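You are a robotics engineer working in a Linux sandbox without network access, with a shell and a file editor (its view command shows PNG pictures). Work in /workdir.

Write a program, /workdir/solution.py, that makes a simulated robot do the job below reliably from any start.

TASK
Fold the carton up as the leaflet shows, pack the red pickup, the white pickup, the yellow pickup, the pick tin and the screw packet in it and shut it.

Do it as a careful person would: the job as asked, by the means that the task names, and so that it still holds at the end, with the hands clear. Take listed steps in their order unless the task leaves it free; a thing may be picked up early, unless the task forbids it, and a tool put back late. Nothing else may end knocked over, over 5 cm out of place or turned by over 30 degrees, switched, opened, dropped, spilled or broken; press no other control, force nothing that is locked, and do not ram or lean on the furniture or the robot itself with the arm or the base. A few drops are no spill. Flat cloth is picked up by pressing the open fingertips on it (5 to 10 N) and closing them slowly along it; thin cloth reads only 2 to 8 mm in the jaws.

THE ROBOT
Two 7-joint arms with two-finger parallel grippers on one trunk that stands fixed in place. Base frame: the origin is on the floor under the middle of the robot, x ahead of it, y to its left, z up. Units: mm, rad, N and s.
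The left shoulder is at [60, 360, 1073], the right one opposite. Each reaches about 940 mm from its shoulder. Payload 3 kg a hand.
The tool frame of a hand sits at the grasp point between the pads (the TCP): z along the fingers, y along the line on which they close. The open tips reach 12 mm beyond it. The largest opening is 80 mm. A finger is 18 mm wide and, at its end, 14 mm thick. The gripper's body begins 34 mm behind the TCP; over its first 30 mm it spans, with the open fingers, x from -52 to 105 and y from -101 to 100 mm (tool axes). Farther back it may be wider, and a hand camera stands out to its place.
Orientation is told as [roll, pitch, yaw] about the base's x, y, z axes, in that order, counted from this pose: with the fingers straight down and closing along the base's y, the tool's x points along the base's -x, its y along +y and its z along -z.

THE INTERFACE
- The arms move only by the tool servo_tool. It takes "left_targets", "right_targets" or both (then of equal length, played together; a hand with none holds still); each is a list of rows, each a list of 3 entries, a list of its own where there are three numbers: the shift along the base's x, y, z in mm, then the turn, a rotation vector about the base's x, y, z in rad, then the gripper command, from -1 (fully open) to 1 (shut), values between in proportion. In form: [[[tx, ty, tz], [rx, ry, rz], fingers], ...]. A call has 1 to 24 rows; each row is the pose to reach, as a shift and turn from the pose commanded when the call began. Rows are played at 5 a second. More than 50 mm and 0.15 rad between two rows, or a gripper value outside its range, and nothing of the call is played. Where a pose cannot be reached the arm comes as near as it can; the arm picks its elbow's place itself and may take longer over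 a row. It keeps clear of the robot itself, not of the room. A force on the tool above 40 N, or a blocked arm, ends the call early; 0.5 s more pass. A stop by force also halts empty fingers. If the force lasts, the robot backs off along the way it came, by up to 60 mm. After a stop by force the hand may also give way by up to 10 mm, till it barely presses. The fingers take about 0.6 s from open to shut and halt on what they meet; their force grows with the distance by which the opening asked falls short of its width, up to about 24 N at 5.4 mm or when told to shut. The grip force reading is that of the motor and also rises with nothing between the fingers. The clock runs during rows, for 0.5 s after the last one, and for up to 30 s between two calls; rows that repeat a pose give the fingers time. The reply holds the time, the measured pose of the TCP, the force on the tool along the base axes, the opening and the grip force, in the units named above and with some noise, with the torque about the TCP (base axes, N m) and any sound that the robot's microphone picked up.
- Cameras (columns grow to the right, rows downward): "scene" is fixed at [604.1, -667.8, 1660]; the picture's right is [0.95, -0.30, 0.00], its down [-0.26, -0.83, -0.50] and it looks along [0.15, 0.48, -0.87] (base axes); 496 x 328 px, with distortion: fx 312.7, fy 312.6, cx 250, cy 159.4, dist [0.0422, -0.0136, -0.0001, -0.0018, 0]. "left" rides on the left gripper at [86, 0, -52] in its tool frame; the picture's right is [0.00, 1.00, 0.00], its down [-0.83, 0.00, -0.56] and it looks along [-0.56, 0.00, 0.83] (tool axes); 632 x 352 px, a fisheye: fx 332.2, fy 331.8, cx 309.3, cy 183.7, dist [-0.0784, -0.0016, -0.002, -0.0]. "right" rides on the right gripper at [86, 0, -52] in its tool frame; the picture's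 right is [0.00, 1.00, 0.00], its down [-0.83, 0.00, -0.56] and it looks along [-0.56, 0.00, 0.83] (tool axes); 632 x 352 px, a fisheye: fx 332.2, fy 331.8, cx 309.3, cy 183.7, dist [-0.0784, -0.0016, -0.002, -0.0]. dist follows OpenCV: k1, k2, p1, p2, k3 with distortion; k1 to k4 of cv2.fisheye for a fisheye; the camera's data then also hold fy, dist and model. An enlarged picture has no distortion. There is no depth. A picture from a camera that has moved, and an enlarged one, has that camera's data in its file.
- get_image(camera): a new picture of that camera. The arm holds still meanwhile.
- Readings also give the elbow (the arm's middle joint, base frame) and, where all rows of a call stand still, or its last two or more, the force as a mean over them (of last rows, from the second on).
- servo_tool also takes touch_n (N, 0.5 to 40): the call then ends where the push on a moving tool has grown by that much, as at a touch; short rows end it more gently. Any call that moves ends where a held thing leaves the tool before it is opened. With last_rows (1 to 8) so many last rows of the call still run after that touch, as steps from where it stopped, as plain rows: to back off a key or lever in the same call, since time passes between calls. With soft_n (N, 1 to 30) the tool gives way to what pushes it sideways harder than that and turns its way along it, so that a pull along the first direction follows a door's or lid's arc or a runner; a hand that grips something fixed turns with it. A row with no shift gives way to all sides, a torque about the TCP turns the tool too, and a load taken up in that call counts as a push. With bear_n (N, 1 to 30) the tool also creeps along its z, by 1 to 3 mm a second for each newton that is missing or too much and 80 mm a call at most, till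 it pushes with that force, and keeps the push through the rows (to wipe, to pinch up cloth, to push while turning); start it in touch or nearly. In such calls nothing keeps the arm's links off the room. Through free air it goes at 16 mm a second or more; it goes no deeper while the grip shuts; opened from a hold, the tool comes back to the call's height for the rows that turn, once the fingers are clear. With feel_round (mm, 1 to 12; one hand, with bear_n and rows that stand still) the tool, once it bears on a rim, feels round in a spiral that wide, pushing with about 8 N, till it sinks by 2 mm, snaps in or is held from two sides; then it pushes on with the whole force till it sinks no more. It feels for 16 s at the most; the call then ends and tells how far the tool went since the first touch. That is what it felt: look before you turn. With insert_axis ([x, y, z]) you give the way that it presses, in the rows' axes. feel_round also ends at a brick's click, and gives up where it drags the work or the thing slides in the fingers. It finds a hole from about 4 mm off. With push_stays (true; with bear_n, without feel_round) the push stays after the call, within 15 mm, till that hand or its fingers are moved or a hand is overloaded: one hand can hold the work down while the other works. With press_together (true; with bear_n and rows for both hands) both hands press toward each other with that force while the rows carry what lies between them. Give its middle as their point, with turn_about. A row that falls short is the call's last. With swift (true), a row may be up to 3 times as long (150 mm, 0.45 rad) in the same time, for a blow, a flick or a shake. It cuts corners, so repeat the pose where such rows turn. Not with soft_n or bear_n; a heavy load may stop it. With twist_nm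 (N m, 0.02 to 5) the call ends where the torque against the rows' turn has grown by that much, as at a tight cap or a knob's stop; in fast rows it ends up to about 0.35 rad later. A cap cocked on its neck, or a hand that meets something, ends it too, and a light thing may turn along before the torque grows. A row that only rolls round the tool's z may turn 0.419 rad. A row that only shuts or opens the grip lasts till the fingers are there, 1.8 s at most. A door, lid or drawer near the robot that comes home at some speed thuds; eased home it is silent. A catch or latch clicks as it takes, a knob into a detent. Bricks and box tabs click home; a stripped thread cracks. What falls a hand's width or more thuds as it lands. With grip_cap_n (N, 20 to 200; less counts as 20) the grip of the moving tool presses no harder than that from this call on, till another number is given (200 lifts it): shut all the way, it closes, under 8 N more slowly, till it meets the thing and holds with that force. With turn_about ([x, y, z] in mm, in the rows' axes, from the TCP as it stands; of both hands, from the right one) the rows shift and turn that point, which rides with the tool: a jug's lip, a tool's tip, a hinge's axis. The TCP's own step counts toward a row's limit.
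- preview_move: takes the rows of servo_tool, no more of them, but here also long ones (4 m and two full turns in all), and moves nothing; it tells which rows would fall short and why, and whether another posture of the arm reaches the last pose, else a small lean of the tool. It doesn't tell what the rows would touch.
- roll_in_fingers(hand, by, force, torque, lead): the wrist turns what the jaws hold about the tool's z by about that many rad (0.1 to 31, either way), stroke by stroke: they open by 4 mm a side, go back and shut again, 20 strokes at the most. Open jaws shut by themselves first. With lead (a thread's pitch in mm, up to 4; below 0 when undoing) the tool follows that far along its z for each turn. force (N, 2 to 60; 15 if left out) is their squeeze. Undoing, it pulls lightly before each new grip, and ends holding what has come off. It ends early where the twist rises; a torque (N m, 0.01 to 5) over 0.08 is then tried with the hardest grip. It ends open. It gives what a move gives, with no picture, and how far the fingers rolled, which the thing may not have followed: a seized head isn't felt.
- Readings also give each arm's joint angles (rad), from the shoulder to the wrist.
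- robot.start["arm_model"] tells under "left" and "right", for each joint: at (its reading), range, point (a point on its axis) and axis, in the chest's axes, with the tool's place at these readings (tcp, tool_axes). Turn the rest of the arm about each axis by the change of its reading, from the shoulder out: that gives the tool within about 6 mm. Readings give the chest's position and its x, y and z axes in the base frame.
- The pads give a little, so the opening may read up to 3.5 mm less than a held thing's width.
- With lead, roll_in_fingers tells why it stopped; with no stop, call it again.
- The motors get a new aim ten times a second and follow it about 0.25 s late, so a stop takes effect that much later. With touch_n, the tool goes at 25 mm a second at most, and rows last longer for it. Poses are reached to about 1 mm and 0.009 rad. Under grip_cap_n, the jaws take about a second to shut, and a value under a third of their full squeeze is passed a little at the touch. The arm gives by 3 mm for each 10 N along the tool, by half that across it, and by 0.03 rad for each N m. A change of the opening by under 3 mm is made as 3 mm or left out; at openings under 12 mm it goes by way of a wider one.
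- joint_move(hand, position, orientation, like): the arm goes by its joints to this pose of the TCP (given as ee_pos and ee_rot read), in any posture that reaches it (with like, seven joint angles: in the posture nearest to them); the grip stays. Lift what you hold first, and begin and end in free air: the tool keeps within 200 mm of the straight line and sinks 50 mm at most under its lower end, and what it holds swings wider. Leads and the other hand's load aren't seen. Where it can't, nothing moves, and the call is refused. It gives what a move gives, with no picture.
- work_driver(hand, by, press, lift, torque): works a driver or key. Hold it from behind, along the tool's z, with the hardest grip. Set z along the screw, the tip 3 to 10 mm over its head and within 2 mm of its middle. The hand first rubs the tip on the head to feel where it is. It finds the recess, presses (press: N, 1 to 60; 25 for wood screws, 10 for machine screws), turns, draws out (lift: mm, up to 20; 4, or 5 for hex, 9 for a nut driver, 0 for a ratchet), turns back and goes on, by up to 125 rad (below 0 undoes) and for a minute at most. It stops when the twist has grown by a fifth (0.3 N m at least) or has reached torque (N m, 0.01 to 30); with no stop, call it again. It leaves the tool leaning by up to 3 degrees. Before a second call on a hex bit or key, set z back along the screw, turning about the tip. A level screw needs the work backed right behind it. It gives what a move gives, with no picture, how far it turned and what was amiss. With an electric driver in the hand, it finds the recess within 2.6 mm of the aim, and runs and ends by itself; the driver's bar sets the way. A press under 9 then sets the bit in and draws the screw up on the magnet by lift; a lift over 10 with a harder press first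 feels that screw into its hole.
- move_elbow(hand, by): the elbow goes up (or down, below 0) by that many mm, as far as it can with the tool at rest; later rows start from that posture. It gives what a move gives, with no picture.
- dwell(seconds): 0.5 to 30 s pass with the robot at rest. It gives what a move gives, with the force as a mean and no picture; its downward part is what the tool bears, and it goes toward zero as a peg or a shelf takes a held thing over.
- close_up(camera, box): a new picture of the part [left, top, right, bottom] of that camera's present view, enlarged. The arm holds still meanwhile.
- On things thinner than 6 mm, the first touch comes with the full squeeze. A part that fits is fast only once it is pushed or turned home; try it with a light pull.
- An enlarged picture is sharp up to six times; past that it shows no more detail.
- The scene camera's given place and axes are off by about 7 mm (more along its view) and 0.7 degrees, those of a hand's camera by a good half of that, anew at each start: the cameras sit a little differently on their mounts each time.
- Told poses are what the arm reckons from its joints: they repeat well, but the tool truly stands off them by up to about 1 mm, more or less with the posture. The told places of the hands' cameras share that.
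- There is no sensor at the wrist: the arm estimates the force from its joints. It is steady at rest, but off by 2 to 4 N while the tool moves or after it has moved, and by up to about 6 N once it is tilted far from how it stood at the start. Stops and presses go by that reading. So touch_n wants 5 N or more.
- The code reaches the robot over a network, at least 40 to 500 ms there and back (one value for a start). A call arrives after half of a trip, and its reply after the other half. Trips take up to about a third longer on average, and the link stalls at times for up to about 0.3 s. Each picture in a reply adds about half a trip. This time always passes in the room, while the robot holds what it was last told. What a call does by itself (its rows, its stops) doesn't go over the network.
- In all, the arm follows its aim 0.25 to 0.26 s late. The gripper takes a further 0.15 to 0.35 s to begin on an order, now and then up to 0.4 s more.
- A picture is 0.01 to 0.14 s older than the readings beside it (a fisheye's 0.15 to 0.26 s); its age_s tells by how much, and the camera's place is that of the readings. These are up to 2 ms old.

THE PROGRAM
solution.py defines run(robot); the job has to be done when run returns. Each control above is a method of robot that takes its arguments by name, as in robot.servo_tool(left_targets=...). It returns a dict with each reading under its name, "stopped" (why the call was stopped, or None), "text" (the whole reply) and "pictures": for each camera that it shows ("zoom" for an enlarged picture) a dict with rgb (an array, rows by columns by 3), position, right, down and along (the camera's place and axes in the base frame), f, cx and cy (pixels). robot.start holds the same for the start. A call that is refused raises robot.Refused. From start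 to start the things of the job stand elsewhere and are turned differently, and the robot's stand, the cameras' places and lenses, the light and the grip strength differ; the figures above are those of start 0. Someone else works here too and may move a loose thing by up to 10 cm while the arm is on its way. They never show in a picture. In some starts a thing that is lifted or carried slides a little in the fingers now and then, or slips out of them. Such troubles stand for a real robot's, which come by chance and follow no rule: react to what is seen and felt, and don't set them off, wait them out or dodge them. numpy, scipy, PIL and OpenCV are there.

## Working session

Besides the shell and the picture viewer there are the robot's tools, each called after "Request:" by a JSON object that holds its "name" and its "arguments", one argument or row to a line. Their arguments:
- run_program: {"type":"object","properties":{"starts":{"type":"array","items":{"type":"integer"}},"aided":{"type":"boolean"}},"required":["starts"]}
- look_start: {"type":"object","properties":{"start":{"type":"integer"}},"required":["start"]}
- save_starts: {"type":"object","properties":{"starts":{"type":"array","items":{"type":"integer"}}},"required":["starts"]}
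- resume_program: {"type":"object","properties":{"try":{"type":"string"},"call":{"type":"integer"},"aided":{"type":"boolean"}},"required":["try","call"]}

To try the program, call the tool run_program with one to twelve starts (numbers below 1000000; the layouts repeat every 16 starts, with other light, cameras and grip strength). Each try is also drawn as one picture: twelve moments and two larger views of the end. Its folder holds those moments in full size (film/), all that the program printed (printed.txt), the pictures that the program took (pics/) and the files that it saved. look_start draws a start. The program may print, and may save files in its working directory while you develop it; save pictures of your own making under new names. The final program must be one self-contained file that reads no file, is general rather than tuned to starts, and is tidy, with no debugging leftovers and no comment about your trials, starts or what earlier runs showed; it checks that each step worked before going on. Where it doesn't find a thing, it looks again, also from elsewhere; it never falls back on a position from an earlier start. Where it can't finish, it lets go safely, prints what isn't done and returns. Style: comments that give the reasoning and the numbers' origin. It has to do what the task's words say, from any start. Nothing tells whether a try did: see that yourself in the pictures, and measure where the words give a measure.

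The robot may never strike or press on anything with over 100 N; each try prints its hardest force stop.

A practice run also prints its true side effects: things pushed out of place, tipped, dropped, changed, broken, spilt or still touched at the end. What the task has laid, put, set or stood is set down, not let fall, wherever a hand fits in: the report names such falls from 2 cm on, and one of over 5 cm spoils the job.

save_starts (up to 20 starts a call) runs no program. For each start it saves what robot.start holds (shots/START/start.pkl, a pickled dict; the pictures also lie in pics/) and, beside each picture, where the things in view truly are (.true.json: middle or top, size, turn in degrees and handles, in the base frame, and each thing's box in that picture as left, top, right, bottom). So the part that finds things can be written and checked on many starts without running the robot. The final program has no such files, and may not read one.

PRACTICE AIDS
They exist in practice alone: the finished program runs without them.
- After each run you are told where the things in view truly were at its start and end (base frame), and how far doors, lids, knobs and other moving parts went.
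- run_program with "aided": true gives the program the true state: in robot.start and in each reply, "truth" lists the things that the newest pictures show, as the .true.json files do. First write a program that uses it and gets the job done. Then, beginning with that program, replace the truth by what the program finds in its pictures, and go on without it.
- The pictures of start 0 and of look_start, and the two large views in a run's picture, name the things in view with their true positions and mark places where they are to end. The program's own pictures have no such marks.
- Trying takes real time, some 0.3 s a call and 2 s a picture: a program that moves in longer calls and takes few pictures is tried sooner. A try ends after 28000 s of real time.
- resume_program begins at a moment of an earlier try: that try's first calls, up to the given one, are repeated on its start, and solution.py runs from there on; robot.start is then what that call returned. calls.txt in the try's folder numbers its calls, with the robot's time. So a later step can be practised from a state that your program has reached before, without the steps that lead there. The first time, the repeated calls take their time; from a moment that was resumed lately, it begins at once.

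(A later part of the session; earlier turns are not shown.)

```bash
cd /workdir && cat src/c_vision.py
```

```text
# ---------------------------------------------------------------- seeing

# How far a hand's camera may sit off its told place and axes: as stated, with more along its view.
MOUNT = {'right': 4, 'down': 4, 'along': 10, 'pitch': 0.5, 'pan': 0.5, 'roll': 0.5}
CARD_REDNESS = 0.14     # (R-G)/(R+G) of card less that of the green mat, in light and shade alike


def tints(rgb):
    """Red against green and blue against green; as ratios they don't change in shadows."""
    red, green, blue = np.moveaxis(rgb, -1, 0)
    return np.stack([(red - green) / (red + green + 4), (blue - green) / (blue + green + 4)], -1)


def mat_tint(rgb):
    """The commonest greenish tint of a picture of the table: the mat, with this camera's colour cast."""
    smooth = cv2.blur(rgb.astype(np.float32), (7, 7))
    tint = tints(smooth)[smooth.sum(2) > 90]
    tint = tint[(tint[:, 0] < 0) & (tint[:, 1] < 0.04)]
    if len(tint) < 2000:
        raise Trouble('the green mat is not in view')
    counts, bounds = np.histogram(tint[:, 0], 40, (-0.2, 0))
    return np.median(tint[abs(tint[:, 0] - bounds[counts.argmax()]) < 0.015], 0)


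def sample(image, pixels):
    """The image's values at these pixels (any shape by 2), interpolated; 0 outside."""
    pixels = np.clip(pixels, -9, 9999).astype(np.float32)
    grid = pixels.reshape(len(pixels), -1, 2)
    values = cv2.remap(image, grid[..., 0], grid[..., 1], cv2.INTER_LINEAR)
    return values.reshape(pixels.shape[:-1] + image.shape[2:])


class View:
    """A picture of a hand's camera. `mount` is how that camera sits off its told place, in its own axes."""

    def __init__(self, picture, mount, mat):
        self.picture, self.mount = picture, mount
        self.rgb = cv2.GaussianBlur(picture['rgb'].astype(np.float32), (0, 0), 0.7)
        self.tint = (tints(self.rgb) - mat).astype(np.float32)
        self.redness = self.tint[..., 0] / CARD_REDNESS         # 0 on the mat, 1 on card
        self.light = np.log(self.rgb.sum(2) + 30)
        rows, columns = np.indices(self.light.shape)
        inside = np.hypot(columns - picture['cx'], rows - picture['cy']) < 0.9 * picture['f']  # the lens's circle
        inside[:3] = inside[-3:] = inside[:, :3] = inside[:, -3:] = False
        self.valid = inside.astype(np.float32)

    def camera(self):
        shift, twist = np.split(vec(*(self.mount[name] for name in MOUNT)), 2)
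        told = np.array([self.picture[name] for name in ('right', 'down', 'along')]).T
        return self.picture['position'] + told @ shift, told @ turn(twist)

    def project(self, points):
        """The pixels of these points, by the cv2.fisheye model."""
        eye, axes = self.camera()
        local = (points - eye) @ axes
        aside = np.maximum(np.hypot(local[..., 0], local[..., 1]), 1e-9)
        angle = np.minimum(np.arctan2(aside, local[..., 2]), 1.5)
        spread = angle * np.polyval([*self.picture['dist'][::-1], 1], angle ** 2) / aside
        focal = vec(self.picture['f'], self.picture['fy'])
        return local[..., :2] * spread[..., None] * focal + (self.picture['cx'], self.picture['cy'])

    def cardness(self, points):
        """1 where the picture shows card at these points, -1 on the mat, 0 for grey and outside the picture."""
        pixels = self.project(points)
        return np.clip(3 * sample(self.redness, pixels) - 1.5, -1, 1) * sample(self.valid, pixels)

    def shows_mat(self, points):
        """Which points show the bare mat, and which lie in the picture at all."""
        pixels = self.project(points)
        tint = sample(cv2.blur(self.tint, (3, 3)), pixels)
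        return np.linalg.norm(tint, axis=-1) < 0.045, sample(self.valid, pixels) > 0.99


def table_grid(x, y, z, step):
    """Points of a level plane; rows go with y and columns with x."""
    xs, ys = np.meshgrid(np.arange(*x, step), np.arange(*y, step))
    return np.stack([xs, ys, np.full_like(xs, z, float)], -1)


def search_carton(view, carton, yaws, reach):
    """Slide and turn the carton's outline over a top view of the table; the best place and its score (1 at most)."""
    step = 4.0
    origin = carton.place(0, 0, CARD)
    patch = table_grid((-400, 401), (-400, 401), 0, step) + origin
    covered = np.isfinite(carton.first_hit(view.camera()[0], patch.reshape(-1, 3))).reshape(patch.shape[:2])
    rim = (cv2.dilate(covered.astype(np.uint8), np.ones((13, 13))) > 0) & ~covered
    # The rim counts as much as the inside, so that the wooden floor, red like card all over, scores nothing.
    pattern = (covered / covered.sum() - rim / rim.sum()).astype(np.float32) / 2
    span = 400 + step * round(reach / step)
    top = view.cardness(table_grid((-span, span + 1), (-span, span + 1), 0, step) + origin)
    best = (-1, carton)
    for yaw in yaws:
        turned = cv2.warpAffine(pattern, cv2.getRotationMatrix2D((100, 100), -float(yaw), 1), pattern.shape)
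        _, score, _, (column, row) = cv2.minMaxLoc(cv2.matchTemplate(top, turned, cv2.TM_CCORR))
        if score > best[0]:
            best = score, carton.changed({'x': carton['x'] + column * step + 400 - span,
                                          'y': carton['y'] + row * step + 400 - span,
                                          'yaw': wrap(carton['yaw'] + yaw)})
    return best[1], best[0]


class Edges:
    """The edges that the carton should show in a view, and where the picture has them."""

    def __init__(self, view, carton):
        self.view = view
        eye = view.camera()[0]
        axes, shifts = carton.frames()
        unfolded = (EDGE_NEIGHBOUR >= 0) & ((axes[EDGE_PANEL, :, 2] * axes[EDGE_NEIGHBOUR, :, 2]).sum(1) > cos(20))
        axes, shifts = axes[EDGE_PANEL], shifts[EDGE_PANEL]
        middle = np.einsum('nij,nj->ni', axes, EDGE_POINT) + shifts
        out, face, sight = np.einsum('nij,nj->ni', axes, EDGE_OUT), axes[..., 2], unit(eye - middle)
        # Of the two long corners of a cut edge, the outline is the one that lies farther out as seen from here.
        depth = -np.sign((out * sight).sum(1) * (face * sight).sum(1)) * CARD / 2
        point = middle + face * depth[:, None]
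        along = np.cross(face, out)
        aside = unit(np.cross(along, sight))
        aside *= np.sign((aside * (out + face * depth[:, None] * 0.1)).sum(1))[:, None]
        distance = np.linalg.norm(eye - middle, axis=1)
        before, behind = np.split((carton.first_hit(eye, np.vstack([middle, point + 3 * aside])) - 1)
                                  * np.tile(distance, 2), 2)
        pixel = view.project(point)
        tangent = unit(view.project(point + along) - pixel + 1e-9)
        normal = tangent[:, ::-1] * (1, -1)
        normal *= np.sign((normal * (view.project(point + aside) - pixel)).sum(1))[:, None]
        # Keep what isn't hidden and has either the table or clearly more distant card behind it.
        keep = ((before > -5) & (behind > 8) & (sample(view.valid, pixel) > 0.99)
                & (abs((along * sight).sum(1)) < 0.95) & ~unfolded)
        self.panel, self.point = EDGE_PANEL[keep], (EDGE_POINT + UP * depth[:, None])[keep]
        self.pixel, self.normal, self.tangent = pixel[keep], normal[keep], tangent[keep]
        self.outline = np.isinf(behind[keep])

    def strengths(self, offsets):
        """How much like an edge the picture is at these offsets (pixels) along each normal, about 0 to 1."""
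        if not len(self.panel):
            return np.zeros((0, len(offsets)))
        line = self.pixel[:, None] + self.normal[:, None] * offsets[:, None]
        line = line[:, :, None] + self.tangent[:, None, None] * vec(-2, 0, 2)[:, None]
        across = 1.5 * self.normal[:, None, None]

        def drop(image):
            return (sample(image, line - across) - sample(image, line + across)).mean(2)

        # Against the mat the change of tint is sure. Against wood or other card there is only that of shade.
        reddish = np.minimum(*(sample(self.view.redness, line + side).mean(2) for side in (-across, across))) > 0.65
        shade = np.minimum(abs(drop(self.view.light)) * 1.5, 0.6) * reddish
        strength = np.maximum(drop(self.view.redness) * (self.outline[:, None] & ~reddish), shade)
        return strength * (sample(self.view.valid, line).min(2) > 0.99)

    def find(self, reach):
        """Look up to `reach` pixels to both sides for the picture's edge; near ones are preferred."""
        offsets = np.arange(-reach - 1, reach + 1.1, 0.5)
        strength = self.strengths(offsets)
        peak = np.zeros_like(strength)
        peak[:, 1:-1] = strength[:, 1:-1] * (strength[:, 1:-1] >= np.maximum(strength[:, :-2], strength[:, 2:]))
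        at = (peak * np.exp(-0.5 * (offsets / reach) ** 2)).argmax(1)
        height = peak[np.arange(len(at)), at]
        top = np.maximum(strength - 0.6 * height[:, None], 0) * (abs(offsets - offsets[at, None]) <= 2)
        self.offset = (top * offsets).sum(1) / (top.sum(1) + 1e-9)
        on_mat = sample(self.view.redness, (self.pixel + self.normal * (self.offset[:, None] + 3))[:, None])[:, 0] < 0.3
        self.weight = np.clip((height - 0.15) * 2.5, 0, 1) * np.where(on_mat, 1, 0.2)

    def misfit(self, frames):
        """How far (pixels) the edges of a carton with these panel frames lie off the found ones."""
        axes, shifts = frames
        point = np.einsum('nij,nj->ni', axes[self.panel], self.point) + shifts[self.panel]
        return ((self.view.project(point) - self.pixel) * self.normal).sum(1) - self.offset


def fit_carton(views, carton, spreads, mounts=(), reaches=(14, 8, 4, 3), ignore=()):
    """Fit the carton to its edges in the views.

    `spreads` names the values that may change, each with how far off it is likely to be. The camera mounts
    in `mounts` are fitted too, in place; the panels beyond the creases in `ignore` are left out.
    Returns the carton and the share of its outline that was found.
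    """
    carton = Carton(carton)
    free = [(carton, name, carton[name], spread) for name, spread in spreads.items()]
    free += [(mount, name, 0, spread) for mount in mounts for name, spread in MOUNT.items()]
    stiffness = np.array([spread ** -2.0 for *_, spread in free])

    def misfit():
        frames = carton.frames()
        return np.concatenate([e.misfit(frames) for e in edges])

    for reach in reaches:
        edges = [Edges(view, carton) for view in views]
        for e in edges:
            e.find(reach)
        weight = np.concatenate([e.weight * ~np.isin(e.panel, panels_beyond(ignore)) for e in edges])
        now, slopes = misfit(), []
        for owner, name, *_ in free:
            owner[name] += 0.05
            slopes.append((misfit() - now) / 0.05)
            owner[name] -= 0.05
        slopes = np.array(slopes).T
        off_prior = np.array([owner[name] - prior for owner, name, prior, _ in free])
        change = np.zeros(len(free))
        for scale in np.linspace(reach, reach / 5, 6):      # wrong matches lose their weight step by step
            trust = weight / (1 + ((now + slopes @ change) / scale) ** 2) ** 2
            change = -np.linalg.solve(slopes.T * trust @ slopes + np.diag(stiffness),
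                                      slopes.T @ (trust * now) + stiffness * off_prior)
        for (owner, name, *_), step in zip(free, change):
            owner[name] += step
    found = ((abs(misfit()) < 2) & (weight > 0.04))[np.concatenate([e.outline for e in edges])]
    return carton, found.sum() / max(len(found), 30)


def scan_crease(views, carton, crease, angles):
    """The angle, of those given, at which the edges of this crease's panels match the views best."""
    scores = []
    for angle in angles:
        score = 0
        for view in views:
            edges = Edges(view, carton.changed({crease: angle}))
            strength = np.minimum(edges.strengths(vec(-2, -1, 0, 1, 2)).max(1), 0.5)
            score += (strength - 0.12)[np.isin(edges.panel, panels_beyond([crease]))].sum()     # grain: up to 0.12
        scores.append(score)
    return float(angles[int(np.argmax(scores))])


def table_front(views, z):
    """The table's front edge: its x at y = 0 and how far it is turned.

    It is found where the mat begins; the wooden border round the mat is 24 mm wide.
    """
    grid = table_grid((420, 760), (-640, 60), z, 2.0)
    points = []
    for view in views:
        mat, seen = view.shows_mat(grid)
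        mat = cv2.morphologyEx((mat & seen).astype(np.uint8), cv2.MORPH_OPEN, np.ones((5, 3)))
        wood = view.cardness(grid) > 0.5
        for row, column in enumerate(mat.argmax(1)):
            if column > 6 and wood[row, column - 5:column - 2].all():
                points.append(grid[row, column, :2] - (1, 0))
    if len(points) < 60:
        raise Trouble("the table's front edge is not in view")
    x, y = np.array(points).T
    # Where the blank covers the border the mat seems to begin farther out, so take the line that most rows share.
    lines = [(slope, middle) for slope in np.arange(-0.3, 0.3, 0.01) for middle in np.arange(440, 720, 2.0)]
    slope, middle = max(lines, key=lambda k: np.sum(abs(x - k[1] - k[0] * y) < 3) - np.sum(x - k[1] - k[0] * y < -6))
    near = abs(x - middle - slope * y) < 4
    slope, middle = np.polyfit(y[near], x[near], 1)
    return middle - 24, -math.degrees(math.atan(slope))
```

```bash
cd /workdir && cat src/d_hands.py src/e_setup.py
```

```text
# ---------------------------------------------------------------- the hands

TIP = 12.6              # the fingers end this far beyond the TCP
FINGER = 13.6           # a finger's end is this thick ...
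HALF_FINGER = 9.0       # ... and twice this wide
OPEN = 80.0
GIVE = 0.6              # mm that the aim has to lie under a surface for each newton of push
SHOULDER = {LEFT: vec(60, 360, 0), RIGHT: vec(60, -360, 0)}
UPRIGHT_REACH = 792     # at table height with the fingers straight down, by the arm's model, with 8 mm to spare
DOWN_AXES = np.diag([-1.0, 1.0, -1.0])
MID_YAW = {LEFT: -85, RIGHT: 50}        # the middle of what each wrist can turn through over the table


class Blocked(Trouble):
    """A move was ended by too much force, or could not be reached."""


def pointing(yaw, lean_x=0, lean_y=0):
    """Tool axes: fingers down, turned by yaw, with the wrist leaning toward +x and +y.

    At yaw 0 the jaws close along y and the camera is on the -x side; at 90 they close along x, camera at -y.
    """
    return turn(vec(-lean_y, lean_x, 0)) @ turn(UP * yaw) @ DOWN_AXES


def yaw_and_lean(hand, axes):
    """The inverse of pointing(), with the yaw counted within this wrist's range."""
    wrist = -axes[:, 2]
    lean = unit(wrist * (1, 1, 0) + 1e-12) * math.degrees(math.acos(min(wrist[2], 1)))
    upright = turn(vec(lean[1], -lean[0], 0)) @ axes @ DOWN_AXES
    yaw = math.degrees(math.atan2(upright[1, 0], upright[0, 0]))
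    return vec(MID_YAW[hand] + wrap(yaw - MID_YAW[hand]), lean[0], lean[1])


def leading(axes, direction, opening=0):
    """The fingertips' corner (or the middle of their edge) that leads in this direction, from the TCP."""
    corners = np.array([axes @ vec(x, y * (opening / 2 + FINGER), TIP)
                        for x in (-HALF_FINGER, HALF_FINGER) for y in (-1, 1)])
    ahead = corners @ direction
    return corners[ahead > ahead.max() - 0.3].mean(0)


def reach_of(place):
    """How far a place is from the left shoulder, as seen from above."""
    return np.linalg.norm((place - SHOULDER[LEFT])[:2])


def lean_to_reach(place, least=0):
    """The lean toward the left shoulder that gets the fingers down to this place, by the arm's model."""
    lean = np.interp(reach_of(place), (UPRIGHT_REACH, 836, 869), (0, 15, 30))
    return unit((SHOULDER[LEFT] - place)[:2]) * max(lean, least)


def to(tcp=None, axes=None, opening=None, mm=45, deg=8, wait=0):
    """One leg of a move: its end (None: as before), how far a row may go (5 rows a second), a pause after it."""
    return tcp, axes, opening, mm, deg, wait


class Hands:
    """Moves the hands to absolute poses, and keeps the poses last commanded, from which rows are counted."""

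    def __init__(self, robot):
        self.robot = robot
        self.reading = robot.start
        self.clicks = 0
        self.tcp, self.axes, self.opening = {}, {}, {}
        for hand in (LEFT, RIGHT):
            self.tcp[hand], self.axes[hand] = self.measured(hand)
            self.opening[hand] = self.width(hand)

    def measured(self, hand):
        return (vec(*self.reading[hand + '_ee_pos']),
                Rotation.from_euler('xyz', self.reading[hand + '_ee_rot']).as_matrix() @ DOWN_AXES)

    def width(self, hand):
        return self.reading[hand + '_grip_width']

    def force(self, hand):
        return vec(*self.reading[hand + '_contact_force'])

    def lag(self, hand):
        """How far the hand is held off its aim; a finer sign of contact than the force estimate."""
        return self.measured(hand)[0] - self.tcp[hand]

    def go(self, hand, *legs, **options):
        return self.together({hand: legs}, **options)

    def rows(self, paths):
        """Cut the legs of the hands' paths, which run side by side, into rows."""
        rows = [{hand: (self.tcp[hand], self.axes[hand], self.opening[hand]) for hand in paths}]
        for legs in zip(*paths.values()):
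            count, pause, spans = 1, 0, {}
            for hand, (tcp, axes, opening, mm, deg, wait) in zip(paths, legs):
                tcp0, axes0, opening0 = rows[-1][hand]
                shift = np.zeros(3) if tcp is None else tcp - tcp0
                twist = np.zeros(3) if axes is None else np.degrees(between(axes0, axes))
                spans[hand] = tcp0, shift, axes0, twist, opening0 if opening is None else opening
                count = max(count, math.ceil(max(np.linalg.norm(shift) / mm, np.linalg.norm(twist) / deg) - 1e-6))
                pause = max(pause, round(wait * 5))
            rows += [{hand: (tcp + shift * share, turn(twist * share) @ axes, opening)
                      for hand, (tcp, shift, axes, twist, opening) in spans.items()}
                     for share in [(k + 1) / count for k in range(count)] + [1] * pause]
        return rows[1:]

    def together(self, paths, **options):
        """Play the paths. Returns True if they were ended by a touch that was asked for."""
        rows = self.rows(paths)
        while rows:
            # A row's turn is a rotation vector from the call's start, so a call must stay well under half a turn.
            part = [row for row in rows[:24]
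                    if all(np.linalg.norm(between(self.axes[h], row[h][1])) < 2.6 for h in paths)]
            targets = {h + '_targets': [[list(row[h][0] - self.tcp[h]), list(between(self.axes[h], row[h][1])),
                                         float(np.clip(1 - row[h][2] / 40, -1, 1))] for row in part] for h in paths}
            try:
                self.reading = self.robot.servo_tool(**targets, **options)
            except self.robot.Refused as refusal:
                raise Blocked(f'a move was refused: {refusal}')
            self.clicks += str(self.reading.get('heard', '')).count('click')
            stop = self.reading['stopped'] or ''
            at = re.search(r'in row (\d+)', stop)
            done = min(int(at.group(1)), len(part)) if at else len(part)
            for hand in paths:
                self.tcp[hand], self.axes[hand], self.opening[hand] = part[done - 1][hand]
            rows = rows[done:]
            if 'as was asked' in stop:      # touches are made straight down, and the aim stays on that line
                for hand in paths:
                    self.tcp[hand] = vec(*self.tcp[hand][:2], self.measured(hand)[0][2])
                return True
            if stop or 'out of reach' in self.reading['text']:
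                for hand in paths:
                    self.tcp[hand], self.axes[hand] = self.measured(hand)
                if 'left the tool' not in stop:
                    raise Blocked(stop or 'a pose was out of reach')
                # Card that springs away under a finger is told in the same words as a slip, so go on from here;
                # whoever holds something checks the opening afterward.
                rows = self.rows({h: [to(*(rows or part[-1:])[0][h], mm=3, deg=3)] for h in paths}) + rows[1:]
        return False

    def travel(self, hand, tcp, axes, opening, over):
        """Go to a pose through free air: up to the height `over`, across, and down."""
        start, end = yaw_and_lean(hand, self.axes[hand]), yaw_and_lean(hand, axes)
        first, last = (vec(p[0], p[1], max(p[2], over)) for p in (self.tcp[hand], tcp))
        parts = 1 + int(abs(end[0] - start[0]) // 90)       # so that the wrist turns the way that it can
        across = [to(first + (last - first) * k / parts, pointing(*(start + (end - start) * k / parts)), opening)
                  for k in range(1, parts + 1)]
        self.go(hand, to(first, mm=25), *across, to(tcp, axes, mm=25))

    def set_elbow(self, hand, swivel):
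        """Swing the elbow till the third joint reads about this (rad), with the tool at rest in free air.

        Left to itself the elbow drifts over many moves, till a joint is at its stop or the arm is in the way.
        """
        if abs(self.reading[hand + '_joint angles'][2] - swivel) < 0.15:
            return
        side, (x, y, _) = 1 if hand == RIGHT else -1, self.tcp[hand] - SHOULDER[hand]
        heading, yaw = math.atan2(y, x), math.radians(yaw_and_lean(hand, self.axes[hand])[0])
        # A posture with the elbow straight up, and how the arm's model has the joints change as it swings.
        like = (vec(side * heading, 0.7, 0, 1.8, 0, 0.7, side * (heading - yaw))
                + swivel * vec(-1.1, 0.3, 1, 0.2, -1.3, 0.2, 0.8))
        try:
            self.reading = self.robot.joint_move(
                hand=hand, position=list(self.tcp[hand]), like=list(like),
                orientation=list(Rotation.from_matrix(self.axes[hand] @ DOWN_AXES).as_euler('xyz')))
        except self.robot.Refused:
            return      # the posture that it has will have to do
        self.tcp[hand], self.axes[hand] = self.measured(hand)

    def relieve(self, hand):
        """The legs that take the push out of a hand gently, so that nothing springs when it leaves."""
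        tcp = self.measured(hand)[0]
        return to(tcp, mm=5), to(tcp + UP * 4, mm=5)


# ---------------------------------------------------------------- the job

POSE_SPREAD = {'x': 15, 'y': 15, 'yaw': 4}
OVERHANG_AT = 60        # the blank is folded with its middle this far in from the table's front edge


class Bench:
    """What is known of the table and the carton, and the looks and small moves that all steps share."""

    def __init__(self, robot):
        self.robot = robot
        self.hands = Hands(robot)
        self.mount = {hand: dict.fromkeys(MOUNT, 0.0) for hand in (LEFT, RIGHT)}
        self.mat = {}
        self.pressing = {}          # the hands that hold card down, and at which point
        self.loaded = set()         # the hands that carry a thing
        self.carton = None
        self.front = None           # the table's front edge, as a frame with +x across the table
        self.room = None            # in that frame, the y up to which the table is clear beyond the carton

    # -- small moves, given in the carton frame

    def axes(self, yaw, lean_x=0, lean_y=0):
        return self.carton.axes @ pointing(yaw, lean_x, lean_y)

    def height(self, above):
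        return self.carton['z'] + above

    def park(self, hand):
        """Out of the other hand's way, and of its camera's."""
        side = 1 if hand == LEFT else -1
        place = vec(520, 200 if hand == LEFT else -560, 1020)
        self.hands.travel(hand, place, pointing(-90 * side), OPEN, over=self.hands.tcp[hand][2] + 60)

    def press(self, hand, point, axes, opening, force, over=110):
        """Hold the card down with the fingertips."""
        if hand in self.pressing:
            return
        tcp = self.carton.place(*point) - leading(axes, -UP, opening)
        self.hands.travel(hand, tcp + UP * 20, axes, opening, self.height(over))
        # A pressing arm creeps away from its shoulder by a quarter of its give, so aim that much nearer.
        inward = unit((SHOULDER[hand] - tcp) * (1, 1, 0))
        self.hands.go(hand, to(tcp + UP * 5, mm=15), to(tcp + (inward / 4 - UP) * force * GIVE, mm=2))
        if self.hands.lag(hand)[2] < force * GIVE / 3:
            raise Trouble('the holding hand found nothing to press on')
        self.pressing[hand] = point

    def lift_off(self, hand, by=80):
        self.pressing.pop(hand, None)
        self.hands.go(hand, *self.hands.relieve(hand), to(self.hands.measured(hand)[0] + UP * by, mm=30))

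    def let_go(self):
        """After trouble: take the pushes out, open what is pinched and draw both hands back along their fingers."""
        for hand in (RIGHT, LEFT):
            try:
                if hand in self.pressing:
                    self.lift_off(hand)
                    continue
                tcp, axes = self.hands.measured(hand)
                if self.carton and tcp[2] < self.height(200):
                    pinches = self.hands.opening[hand] < self.hands.width(hand) - 1.5
                    self.hands.go(hand, to(tcp, opening=self.hands.width(hand) + 14 * pinches, mm=5, wait=0.6),
                                  to(tcp - axes[:, 2] * 60, mm=12), to(tcp - axes[:, 2] * 60 + UP * 30))
            except Blocked:
                continue

    def achieve(self, what, is_done, act, tries=3):
        """Act till the check passes. After a blocked move the hands are taken off and the step starts afresh."""
        reason = 'it did not stay'
        for attempt in range(tries + 1):
            try:
                if is_done():
                    return
                if attempt < tries:
                    act(attempt)
            except Trouble as trouble:
                reason = trouble
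                self.let_go()
        raise Trouble(f'{what} ({reason})')

    # -- looks

    def view(self, hand):
        # A picture is up to 0.26 s older than the readings, so the arm has to have stood still before.
        self.hands.go(hand, to(wait=0.2))
        picture = self.robot.get_image(camera=hand)['pictures'][hand]
        if hand not in self.mat:
            self.mat[hand] = mat_tint(picture['rgb'])
        return View(picture, self.mount[hand], self.mat[hand])

    def view_from(self, hand, tcp, axes, over=110):
        self.hands.travel(hand, tcp, axes, 0 if hand in self.loaded else OPEN, self.height(over))
        return self.view(hand)

    def observe(self, hand, point, angles, scans=(), loose=(), over=110):
        """Look at the carton from a pose in its own frame, and bring its place and creases up to date.

        `scans` maps the creases whose angle is in doubt to their possible range; those in `loose` are only refined.
        """
        views = []
        for shift in (vec(0, 0, 0), vec(-30, 0, 60), vec(30, 0, 110)):      # from elsewhere, if it isn't found
            views.append(self.view_from(hand, self.carton.place(*(shift + point)), self.axes(*angles), over))
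            carton, share = self.interpret(views, self.carton, dict(scans), loose)
            if share < 0.6:     # someone may have moved it
                moved, _ = search_carton(views[-1], self.carton, np.arange(-45, 46, 3), 140)
                carton, share = max((carton, share), self.interpret(views, moved, dict(scans), loose),
                                    key=lambda result: result[1])
            if share >= 0.4:
                self.carton = carton
                return views[-1]
        raise Trouble('the carton is not where it was, nor near there')

    @staticmethod
    def interpret(views, expected, scans, loose):
        """The carton's place and the creases' angles mislead each other, so each is tried first in turn."""
        results = []
        for carton in (fit_carton(views, expected, POSE_SPREAD, reaches=(16, 8, 4), ignore=scans)[0], Carton(expected)):
            for crease, (low, high) in scans.items():
                carton[crease] = scan_crease(views, carton, crease, np.arange(low, high + 1, 2.0))
            spreads = {**POSE_SPREAD, **dict.fromkeys([*scans, *loose], 5)}
            results.append(fit_carton(views, carton, spreads, reaches=(8, 4, 3)))
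        return max(results, key=lambda result: result[1])

    # -- finding the blank

    def find_blank(self):
        """Look over the table ahead for the flat blank, at any turn and on any usual table height."""
        for x, y in ((720, -240), (700, 0), (680, -460)):
            self.hands.travel(RIGHT, vec(x, y, 1030), pointing(0, 20), OPEN, over=1030)
            view = self.view(RIGHT)
            found = [search_carton(view, Carton.flat(x, y, z, 0), np.arange(-180, 180, 4), 260)
                     for z in (700, 740, 780)]
            blank, share = fit_carton([view], max(found, key=lambda result: result[1])[0],
                                      {'x': 50, 'y': 50, 'z': 30, 'yaw': 10}, reaches=(20, 14, 8, 4, 3))
            if share > 0.55:
                self.carton = blank
                return view
        raise Trouble('the blank was not found')

    def survey(self):
        """Find the blank, and use its known outline to learn how the right camera really sits."""
        self.park(LEFT)
        views = [self.find_blank()]
        middle = self.carton.place(0, -75, 0)
        for shift, angles in (((-30, -30, 160), (90, -10, -15)), ((-90, 0, 220), (180, -10, 0)),
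                              ((-40, 60, 200), (90, 0, 0))):
            views.append(self.view_from(RIGHT, middle + shift, pointing(*angles)))
        spreads = {'x': 50, 'y': 50, 'yaw': 10}
        self.carton, _ = fit_carton(views, self.carton, {**spreads, 'z': 30}, [self.mount[RIGHT]], (20, 12, 6, 3))
        # Pictures can't tell a lower table from a camera set further back; a touch does.
        tcp = self.carton.place(0, 0, CARD + TIP)
        self.hands.travel(RIGHT, tcp + UP * 25, pointing(90), 0, self.height(110))
        if not self.hands.go(RIGHT, to(tcp + UP * 12, mm=5), to(tcp - UP * 20, mm=1.2), touch_n=6):
            raise Trouble('the table was not felt')
        self.hands.go(RIGHT, to(self.hands.tcp[RIGHT] - UP * 3, mm=1.5, wait=0.4))
        self.carton['z'] = self.hands.measured(RIGHT)[0][2] - TIP - CARD + 0.3 * self.hands.lag(RIGHT)[2]
        self.report('touch', RIGHT, ())
        self.lift_off(RIGHT)
        self.carton, _ = fit_carton(views, self.carton, spreads, [self.mount[RIGHT]], (12, 6, 3, 3))
        if min(fit_carton([view], self.carton, POSE_SPREAD, reaches=(3,))[1] for view in views) < 0.45:
            raise Trouble('the pictures of the blank do not agree')
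        x, yaw = table_front(views, self.carton['z'])
        self.front = Carton.flat(x, 0, self.carton['z'], yaw)
        self.room = self.clear_up_to(views)

    def on_table(self):
        """The carton's distance in from the table's front edge, its place along it and its turn against it."""
        x, y, _ = self.front.axes.T @ (self.carton.place(0, 0, 0) - self.front.place(0, 0, 0))
        return x, y, wrap(self.carton['yaw'] - self.front['yaw'])

    def laid_at(self, x, y, yaw=0):
        """The carton as it would lie at such a place on the table."""
        x, y, _ = self.front.place(x, y, 0)
        return self.carton.changed({'x': x, 'y': y, 'yaw': self.front['yaw'] + yaw})

    def clear_up_to(self, views):
        """How far toward the left the strip of table that the carton needs shows bare mat (or the carton)."""
        step, start = 3.0, self.on_table()[1]
        grid = table_grid((32, 200), (start, start + 420), 0, step) @ self.front.axes.T + self.front.place(0, 0, 0)
        clear = np.zeros(grid.shape[:2], bool)
        for view in views:
            clear |= np.logical_and(*view.shows_mat(grid))
        covered = np.isfinite(self.carton.first_hit(views[-1].camera()[0], grid.reshape(-1, 3))).reshape(clear.shape)
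        clear |= cv2.dilate(covered.astype(np.uint8), np.ones((5, 5))) > 0
        taken = cv2.morphologyEx((~clear).astype(np.uint8), cv2.MORPH_OPEN, np.ones((4, 4))).any(1)
        return start + step * (taken.argmax() if taken.any() else len(taken))

    # -- bringing the blank to the table's edge

    def shove(self, contacts, goal):
        """Push the blank to the goal with the two open fingers on these two points of its edge."""
        a, b = vec(*contacts[0], 0), vec(*contacts[1], 0)
        way = np.cross(UP, unit(b - a))
        opening = np.linalg.norm(b - a) - FINGER
        yaw = wrap(math.degrees(math.atan2(way[1], way[0])) - 45, 180) + 45
        # Leaning the way of the push makes the fingertips' lowest edge lead, which the 3 mm card needs.
        axes = pointing(yaw, *(way[:2] * (18 if way[0] < -0.5 else 6)))

        def pose(carton, back=0):
            turned = carton.axes @ axes
            tip = turned @ vec(HALF_FINGER * np.sign(axes[:, 0] @ way), 0, TIP)
            return carton.place(*((a + b) / 2 - way * back)) - tip, turned

        tcp, turned = pose(self.carton, back=9)
        self.hands.travel(RIGHT, tcp + UP * 25, turned, opening, self.height(90))
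        self.hands.go(RIGHT, to(tcp + UP * 5, mm=15), to(tcp, mm=2), to(pose(self.carton)[0], mm=4),
                      to(*pose(goal), mm=8, deg=1.7), to(pose(goal, back=6)[0] + UP * 3, mm=6),
                      to(pose(goal, back=6)[0] + UP * 60))
        self.carton = goal

    def folding_range(self):
        """Where along the table the blank may lie to be folded."""
        # Its front end must clear what lies beyond it, and the far front ear (128, 130) be in the left hand's reach.
        y_most = min(self.room - 205, -160)
        ahead = self.front['x'] + OVERHANG_AT + 128 - SHOULDER[LEFT][0]
        return min(SHOULDER[LEFT][1] - 130 - math.sqrt(max(835 ** 2 - ahead ** 2, 0)), y_most - 16), y_most

    def next_shove(self):
        """Which edge to push and where to, or None if the blank lies right."""
        x, y, yaw = self.on_table()
        far_side = (135.5, -22), (133.5, -112)
        y_least, y_most = self.folding_range()
        if abs(yaw) > 7 and x > OVERHANG_AT + 15:
            # Pushed about 150 mm off its middle, the blank turns about a point as far off on the other side.
            contacts, pivot = (((122.8, -190), (122.8, -268)), 70) if yaw > 0 else (((135.5, 30), (133.5, 116)), -225)
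            if np.linalg.norm((self.carton.place(*contacts[0], 0) - SHOULDER[RIGHT])[:2]) > 800:
                return far_side[::-1], self.laid_at(x - 45 * cos(yaw), y - 45 * sin(yaw), yaw * 0.85)
            left = yaw - np.clip(yaw, -22, 22)
            return (sorted(contacts, key=lambda p: p[1]),
                    self.laid_at(x - pivot * (sin(yaw) - sin(left)), y + pivot * (cos(yaw) - cos(left)), left))
        if y > y_most:
            return ((45, 192.8), (-45, 192.8)), self.laid_at(x, max(y_most - 12, (y_most + y_least) / 2))
        if y < y_least:
            return ((-45, -339), (45, -339)), self.laid_at(x, min(y_least + 25, (y_most + y_least) / 2))
        if x < OVERHANG_AT - 5 or (abs(yaw) > 2.5 and x < OVERHANG_AT + 3):
            return ((-135.5, -22), (-133.5, -112)), self.laid_at(OVERHANG_AT + 8 + 3 * abs(yaw), y)
        if x > OVERHANG_AT + 3:
            return far_side[::-1], self.laid_at(OVERHANG_AT, y)
        return None

    def lay_blank(self):
        """Lay the blank square to the table, its near edges over the front edge, where a finger gets under them."""
        def lies_right():
            self.observe(RIGHT, (10, -50, 230), (0, 15, 0))
            return self.next_shove() is None

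        self.achieve('laying the blank at the edge', lies_right, lambda _: self.shove(*self.next_shove()), tries=10)

    def calibrate_left(self):
        """The blank's place is known by now, so its outline tells how the left camera sits."""
        self.park(RIGHT)
        views = [self.view_from(LEFT, self.carton.place(*point), self.axes(*angles))
                 for point, angles in (((20, 90, 210), (0, 10, 10)), ((10, 110, 190), (-90, 0, 0)),
                                       ((-20, 110, 210), (-170, -10, 10)))]
        self.carton, share = fit_carton(views, self.carton, {'x': 0.2, 'y': 0.2, 'yaw': 0.05}, [self.mount[LEFT]],
                                        (24, 20, 12, 6, 3, 3))
        if share < 0.5:
            raise Trouble("the left camera's pictures of the blank do not agree")
```

```bash
cd /workdir && cat src/f_tray.py
```

```text
CHAIN = 'front', 'top', 'inner'
SPRUNG = {'front': 50, 'top': 54, 'inner': 58}      # as these spring back when the tabs have missed
LATCHED = {'front': 89.5, 'top': 88, 'inner': 92,
           **{(name, s): 90 for name in ('side', 'front ear') for s in (NEAR, FAR)}}


class TrayFolder(Bench):
    """Steps 2 to 6 of the leaflet.

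    A crease that is held for some seconds springs back to about 0.66 of its angle less 12 degrees,
    so each panel is bent well past where it is to stand.
    """

    LOOKS = {RIGHT: ((0, -100, 150), (90, 0, -15)), LEFT: ((0, 150, 150), (-90, 0, 5))}

    # Ways to hold the blank down: hand, point, tool angles, opening. Two fingers far apart keep it from turning.
    ON_INNER_WALL = LEFT, (0, 163, CARD), (-90, 0, 13), OPEN
    ON_LID = RIGHT, (0, -158, CARD), (90, 0, -12), OPEN
    ON_BASE = RIGHT, (25, -50, CARD), (90, -10, -9), 0      # leaning, its body fits inside one side and over the other

    def lies_astray(self):
        """Too far in for a finger to get under the front's corner, too far out to be held, or out of its range?"""
        x, y, yaw = self.on_table()
        y_least, y_most = self.folding_range()
        return not (53 < x - 170 * sin(yaw) < 70 and abs(yaw) < 6 and y_least - 12 < y < y_most + 10)

    def put_back(self):
        """Take the half-folded blank by its far side and slide it back to its place."""
        pinch, goal = (HALF + 2, 0, 36), self.laid_at(OVERHANG_AT, np.mean(self.folding_range()))
        self.park(LEFT)
        self.hands.travel(RIGHT, self.carton.place(*pinch) + UP * 35, self.axes(90), 34, self.height(110))
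        self.hands.go(RIGHT, to(self.carton.place(*pinch), mm=12), to(opening=0, wait=0.8),
                      to(goal.place(*pinch), goal.axes @ pointing(90), mm=10, deg=3), to(opening=24, wait=0.6),
                      to(goal.place(*pinch) + UP * 60))
        self.carton = goal

    def look_held(self, hold, scans):
        """Have the blank held down in this way, and look at it with the hand that is free to work."""
        holder, point, angles, opening = hold
        hand = LEFT if holder == RIGHT else RIGHT

        def look():
            sides = [('side', s) for s in (NEAR, FAR) if self.carton['side', s] > 10]
            self.observe(hand, *self.LOOKS[hand], scans, [side for side in sides if side not in scans])

        if self.pressing.get(holder) != point:
            for busy in list(self.pressing):
                self.lift_off(busy, 100)
            for _ in range(3):      # while nothing holds it, it may be moved
                self.hands.travel(hand, self.carton.place(*self.LOOKS[hand][0]), self.axes(*self.LOOKS[hand][1]),
                                  OPEN, self.height(110))
                self.hands.travel(holder, self.carton.place(*point) + UP * 130, self.axes(*angles), opening,
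                                  self.height(110))
                look()
                if self.carton['side', FAR] < 60 or not self.lies_astray():
                    break
                self.put_back()
            # With its elbow out, the right wrist leaves room for the left hand beside it.
            self.hands.set_elbow(RIGHT, 0.7 if hold == self.ON_BASE else 0.1)
            self.press(holder, point, self.axes(*angles), opening, 25)
        look()

    def stands(self, hold, crease, least):
        self.look_held(hold, {crease: (-14, 104)})
        return self.carton[crease] >= least

    # -- step 2: the sides

    def at_side(self, s, y, axes, angle, overlap, push):
        """The TCP that has the fingers against a side's edge at this angle, reaching `overlap` past that edge."""
        out = s * self.carton.axes[:, 0]
        lean = math.degrees(math.asin(axes[:, 2] @ out))
        tip = (self.carton.place(s * HALF, y, CARD / 2) + 49 * swing(out, UP, angle)
               + CARD / 2 * swing(out, UP, angle - 90) - overlap * swing(out, UP, max(angle, 90 + lean))
               + push * swing(out, UP, max(180, angle + 90)))
        return tip - leading(axes, -out - UP / 2), axes

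    def start_far_side(self, attempt):
        """No finger gets under card that lies flat, but pushed against its edge, friction takes it up."""
        axes, push = self.axes(180, 0, -15), (9, 7, 10, 9)[attempt]
        start, _ = self.at_side(FAR, 62, axes, 0, 0, -6)
        self.hands.travel(RIGHT, start + UP * 25, axes, 0, self.height(80))
        rise = [to(*self.at_side(FAR, 62, axes, a, max(0, a - 25) * 0.12, push * min(1, 1.3 - a / 90)), mm=2.5)
                for a in np.linspace(0, 62, 10)[1:]]
        clear = rise[-1][0] + self.carton.axes[:, 0] * 30 + UP * 5
        self.hands.go(RIGHT, to(start + UP * 6, mm=15), to(start - UP * 0.9, mm=1.5),
                      to(*self.at_side(FAR, 62, axes, 0, 0.7, push), mm=2, wait=0.4), *rise,
                      to(clear, mm=6), to(clear + UP * 50))

    def fold_side(self, s):
        """Bend a side as far as its ears allow (140 degrees), which leaves it standing at about 80."""
        def pose(angle, push):
            if s == FAR:
                return self.at_side(s, 45, self.axes(90, 0, -18), angle, 9, push)
            # The near side hangs over the table's edge, and a finger that leans out wedges under it.
            flat = np.interp(angle, (10, 45), (1, 0))
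            return self.at_side(s, 0, self.axes(-90, -16 * flat, 10), angle, 9 + 4 * flat, push + 3 * flat)

        hand, now = RIGHT if s == FAR else LEFT, self.carton['side', s]
        self.hands.travel(hand, *pose(now, -13), 0, self.height(100))
        back = [to(*pose(a, 0), mm=10) for a in np.linspace(156, 76, 6)]
        self.hands.go(hand, *[to(*pose(a, 2), mm=4, deg=3) for a in np.linspace(now, 156, 16)], to(wait=3), *back,
                      to(back[-1][0] + UP * 50 + self.carton.axes[:, 0] * s * 5))
        self.carton['side', s] = 80

    def fold_sides(self):
        def started():
            self.press(LEFT, (-35, 70, CARD), self.axes(-90, -8, 18), 0, 24)
            self.observe(RIGHT, (110, 0, 130), (180, 0, -15), {('side', FAR): (0, 60)})
            return self.carton['side', FAR] > 10

        self.achieve('lifting the far side', started, self.start_far_side, tries=4)
        for s, hold in ((FAR, self.ON_INNER_WALL), (NEAR, self.ON_LID)):
            self.achieve('folding a side up', lambda: self.stands(hold, ('side', s), 78), lambda _: self.fold_side(s))

    # -- step 3: the ears

    def fold_ear(self, hand, axes, ear, height):
        """Sweep an ear round its upright crease with the side of the shut fingers."""
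        s, end = ear[1], 1 if ear[0] == 'front ear' else -1
        crease = self.carton.place(s * 91, FRONT_EAR if end > 0 else BACK_EAR, 0)
        straight, inward = end * self.carton.axes[:, 1], -s * self.carton.axes[:, 0]
        corners = np.array([axes @ vec(x, y, z) for x in (-HALF_FINGER, HALF_FINGER)
                            for y in (-FINGER, FINGER) for z in (-5, TIP)])

        def tcp(angle, gap=0):
            way = swing(straight, inward, angle + 90)
            share = np.exp(corners @ way / 1.5)         # the corner that touches, changing over smoothly
            touching = share @ corners / share.sum()
            touching += way * ((corners @ way).max() - touching @ way)
            # Past square the finger slides up and toward the crease, or the ear's corner jams on the base.
            point = (crease + swing(straight, inward, angle) * np.interp(angle, (40, 90, 140), (45, 33, 38))
                     - way * (gap + CARD / 2) - touching)
            tip = self.height(np.interp(angle, (40, 100, 108, 135), (height - 8, height + 4, height + 4, height - 12)))
            return vec(*point[:2], tip - leading(axes, -UP)[2])

        now = self.carton[ear] - 6
        self.hands.travel(hand, tcp(now, 14), axes, 0, self.height(100))
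        most = 140 if end > 0 else 134      # a back ear is pinched square later; more here would bend the side out
        self.hands.go(hand, *[to(tcp(a), mm=7) for a in np.linspace(now, most, 19)], to(wait=3),
                      *[to(tcp(a), mm=10) for a in np.linspace(most, 56, 7)], to(tcp(56) + UP * 55))
        self.carton[ear] = 76

    def fold_ears(self):
        def sweep(hand, ear):
            if hand == RIGHT:
                self.fold_ear(hand, self.axes(90), ear, 25)
            elif ear[1] == NEAR:
                self.fold_ear(hand, self.axes(-90, 0, 10), ear, 25)
            else:       # here the hand is turned so that its body passes the right hand, and leans to reach
                lean = lean_to_reach(self.carton.place(128, 130, 0), least=17)
                self.fold_ear(hand, pointing(self.carton['yaw'] + 135, *lean), ear, 29)

        for hand, hold, name, sides in ((LEFT, self.ON_LID, 'front ear', (FAR, NEAR)),
                                        (RIGHT, self.ON_INNER_WALL, 'back ear', (NEAR, FAR))):
            for ear in [(name, s) for s in sides]:
                self.achieve('folding an ear in', lambda: self.stands(hold, ear, 62), lambda _: sweep(hand, ear))

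    def stand_sides(self):
        """A crease stays anywhere in a band of some 12 degrees; the ears' sweeps leave the sides at its low end."""
        self.look_held(self.ON_INNER_WALL, {('side', s): (56, 100) for s in (NEAR, FAR)})
        for s, y, axes in ((NEAR, -30, self.axes(90, 4, -6)), (FAR, 0, self.axes(90, 0, -18))):
            clear = self.at_side(s, y, axes, self.carton['side', s], 12, -10)
            self.hands.travel(RIGHT, *clear, 0, self.height(100))
            self.hands.go(RIGHT, to(*self.at_side(s, y, axes, 90, 12, 2), mm=3, wait=1), to(*clear, mm=5))
            self.carton['side', s] = 82

    # -- steps 4 to 6: the front wall, its top and the inner wall

    def start_front(self):
        """Hook the leaning fingers under the corner that hangs over the table's edge and raise the three panels."""
        axes = self.axes(-90, -40, 0)
        x, _, yaw = self.on_table()
        tip_x = min(-69, (170 * sin(yaw) - x) / cos(yaw) - 6)       # 6 mm short of the table
        if tip_x < -78:
            raise Trouble('the front wall no longer hangs over the edge')
        rise = (tip_x + 82) / math.tan(math.radians(40))            # from the tip up to where the card's edge rests

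        def tcp(angle, radius, x=tip_x, below=0):
            return (self.carton.place(x, HALF + radius * cos(angle), radius * sin(angle) - rise - below)
                    - axes @ vec(-HALF_FINGER, FINGER, TIP))

        self.hands.travel(LEFT, tcp(0, 84, -112, 9), axes, 0, self.height(100))
        self.hands.go(LEFT, to(tcp(0, 84, below=9), mm=8), to(tcp(0, 84), mm=3),
                      *[to(tcp(a, 84 - a / 12), mm=5) for a in np.linspace(0, 68, 9)[1:]], to(wait=2),
                      *[to(tcp(a, 84), mm=10) for a in (55, 40, 25, 14)], to(tcp(14, 84, -112), mm=10),
                      to(tcp(14, 84, -112) + UP * 70))
        self.carton.update(front=26, top=8, inner=3)

    def inner_finger(self, y, z, axes, opening=40, x=-35, corner=(0, FINGER / 2)):
        """The left hand with the tip of the finger that goes inside the tray at this point."""
        return self.carton.place(x, y, z) - axes @ vec(corner[0], -opening / 2 - corner[1], TIP), axes, opening

    def lay_top_over(self):
        """One finger raises the wall and lays its top over; then the hand turns, so that the other is outside."""
        def under_end(*angles):
            a, b, c = np.cumsum(angles)
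            return (vec(0, HALF + 9, 0.5) + WALL * swing(EY, UP, a) + 6 * swing(EY, UP, b) + 49 * swing(EY, UP, c)
                    + CARD / 2 * swing(EY, UP, c - 90) - 10 * swing(EY, UP, max(c, 90)))[1:]

        finger, axes = self.inner_finger, self.axes(-90, -11, 10)
        now = [self.carton[name] for name in CHAIN]
        stages = [now] + [k for k in ((35, 22, 8), (49, 30, 10), (60, 30, 10), (70, 30, 8), (80, 28, 8), (87, 28, 8))
                          if sum(k) > sum(now) + 5]
        y, z = under_end(*now)
        self.hands.travel(LEFT, *finger(y + 10, z, axes), self.height(130))
        self.hands.go(LEFT, *[to(*finger(*under_end(*k), axes), mm=5) for k in stages])
        self.report('curl')
        # Pressed close to its creases, the wall's top bears on the ears and so draws the sides upright.
        self.hands.go(LEFT, *[to(*finger(y, z, axes), mm=4) for y, z in ((67, 77), (66, 66), (66, 57), (66, 49))])
        self.report(49)
        self.carton.update(SPRUNG, inner=5)
        pivot = dict(x=-42, corner=(HALF_FINGER, FINGER))
        self.hands.go(LEFT, to(*finger(60, 50, axes, **pivot), mm=4), to(*finger(43, 52, axes, **pivot), mm=4))
        self.lift_off(RIGHT, 20)
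        self.hands.go(RIGHT, to(self.carton.place(20, -120, 150)))
        self.hands.go(LEFT, *[to(*finger(43, 52, self.axes(-90 * t, -8 - 3 * t, 10 * t * t), **pivot), mm=8, deg=6)
                              for t in np.linspace(1, 0, 10)])
        self.report('pivot')

    def catch_curl(self):
        """A roll that has sprung open is taken between the fingers again, from along the wall, and stood up."""
        def pose(angle, height):
            outside = vec(0, HALF, CARD / 2) + height * swing(EY, UP, angle) + 8 * swing(EY, UP, angle - 90)
            axes = self.axes(0, -5, min(90 - angle, 25))
            return self.carton.place(*(outside - EX * 33)) - axes @ vec(0, 22, TIP), axes, 44

        now = self.carton['front']
        self.hands.travel(LEFT, *pose(now - 4, 90), self.height(130))
        self.hands.go(LEFT, to(*pose(now - 4, 42), mm=6))
        self.report('caught')
        self.hands.go(LEFT, *[to(*pose(a, 42), mm=3, deg=3) for a in np.linspace(now, 96, 7)])
        self.lift_off(RIGHT, 100)

    def tuck_inner(self):
        """Plough the inner wall down, pinch it to the front wall and press its tabs into their slots."""
        axes, clicks = self.axes(0, -5, 0), self.hands.clicks
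        for y, z, opening in ((49, 43, 40), (49, 35, 40), (51, 28, 33), (55, 22, 28)):
            self.hands.go(LEFT, to(*self.inner_finger(y, z, axes, opening, x=-33), mm=3))
            self.report(z)
        self.hands.go(LEFT, to(*self.inner_finger(55, 14, axes, 28, x=-33), mm=3))
        self.carton.update(LATCHED)
        tcp, _, _ = self.inner_finger(72, 11, axes, 9, x=-33)
        for _ in range(3):
            self.hands.go(LEFT, to(tcp, axes, 0, mm=3, wait=0.8))
            self.report('shut')
            for rock in (-7, 5, -7):        # rocking walks the tabs over the base; three layers of card are 9 mm
                if self.hands.width(LEFT) > 11:
                    self.hands.go(LEFT, to(axes=turn(self.carton.axes[:, 0] * rock) @ axes, deg=1.7),
                                  to(axes=axes, deg=1.7))
                    self.report(f'rock {rock}')
            # The palm has to press the wall's top while the pinch keeps the tabs over their slots. The pads would
            # bear the whole push by friction, so the hand is swayed, which lets them slip down.
            for depth, lean in ((9, -5), (12, -13), (15, 3), (17, -5)):
                self.hands.go(LEFT, to(tcp - UP * depth, self.axes(0, lean, 0), mm=2, deg=2))
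                self.report(f'press {depth}')
            # Once the tabs are in the slots' mouths the pinch is eased, and the whole push sends them home.
            self.hands.go(LEFT, to(tcp - UP * 10, opening=13, mm=4, wait=0.4), to(tcp - UP * 19, mm=2, wait=0.4))
            self.report('press more')
            if self.hands.clicks > clicks:
                break
        self.hands.go(LEFT, to(tcp, mm=4), to(opening=40, wait=0.4), to(tcp + UP * 70, mm=25))

    def fold_front(self):
        def rolled():
            return self.carton['top'] > 40

        def latched():
            if not rolled():
                self.look_held(self.ON_BASE, dict.fromkeys(CHAIN, (0, 100)))
                return False
            self.observe(LEFT, *self.LOOKS[LEFT], {'front': (30, 94)})
            return self.carton['front'] > 70

        def go_on(_):
            if rolled():
                self.carton.update(SPRUNG, front=self.carton['front'])
                self.look_held(self.ON_LID, {'front': (30, 70)})
                self.catch_curl()
            elif self.carton['front'] > 12:
                self.lay_top_over()
            else:
                return self.start_front()
            self.tuck_inner()

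        self.achieve('rolling the front wall over', latched, go_on, tries=6)
        self.carton.update(LATCHED)
```

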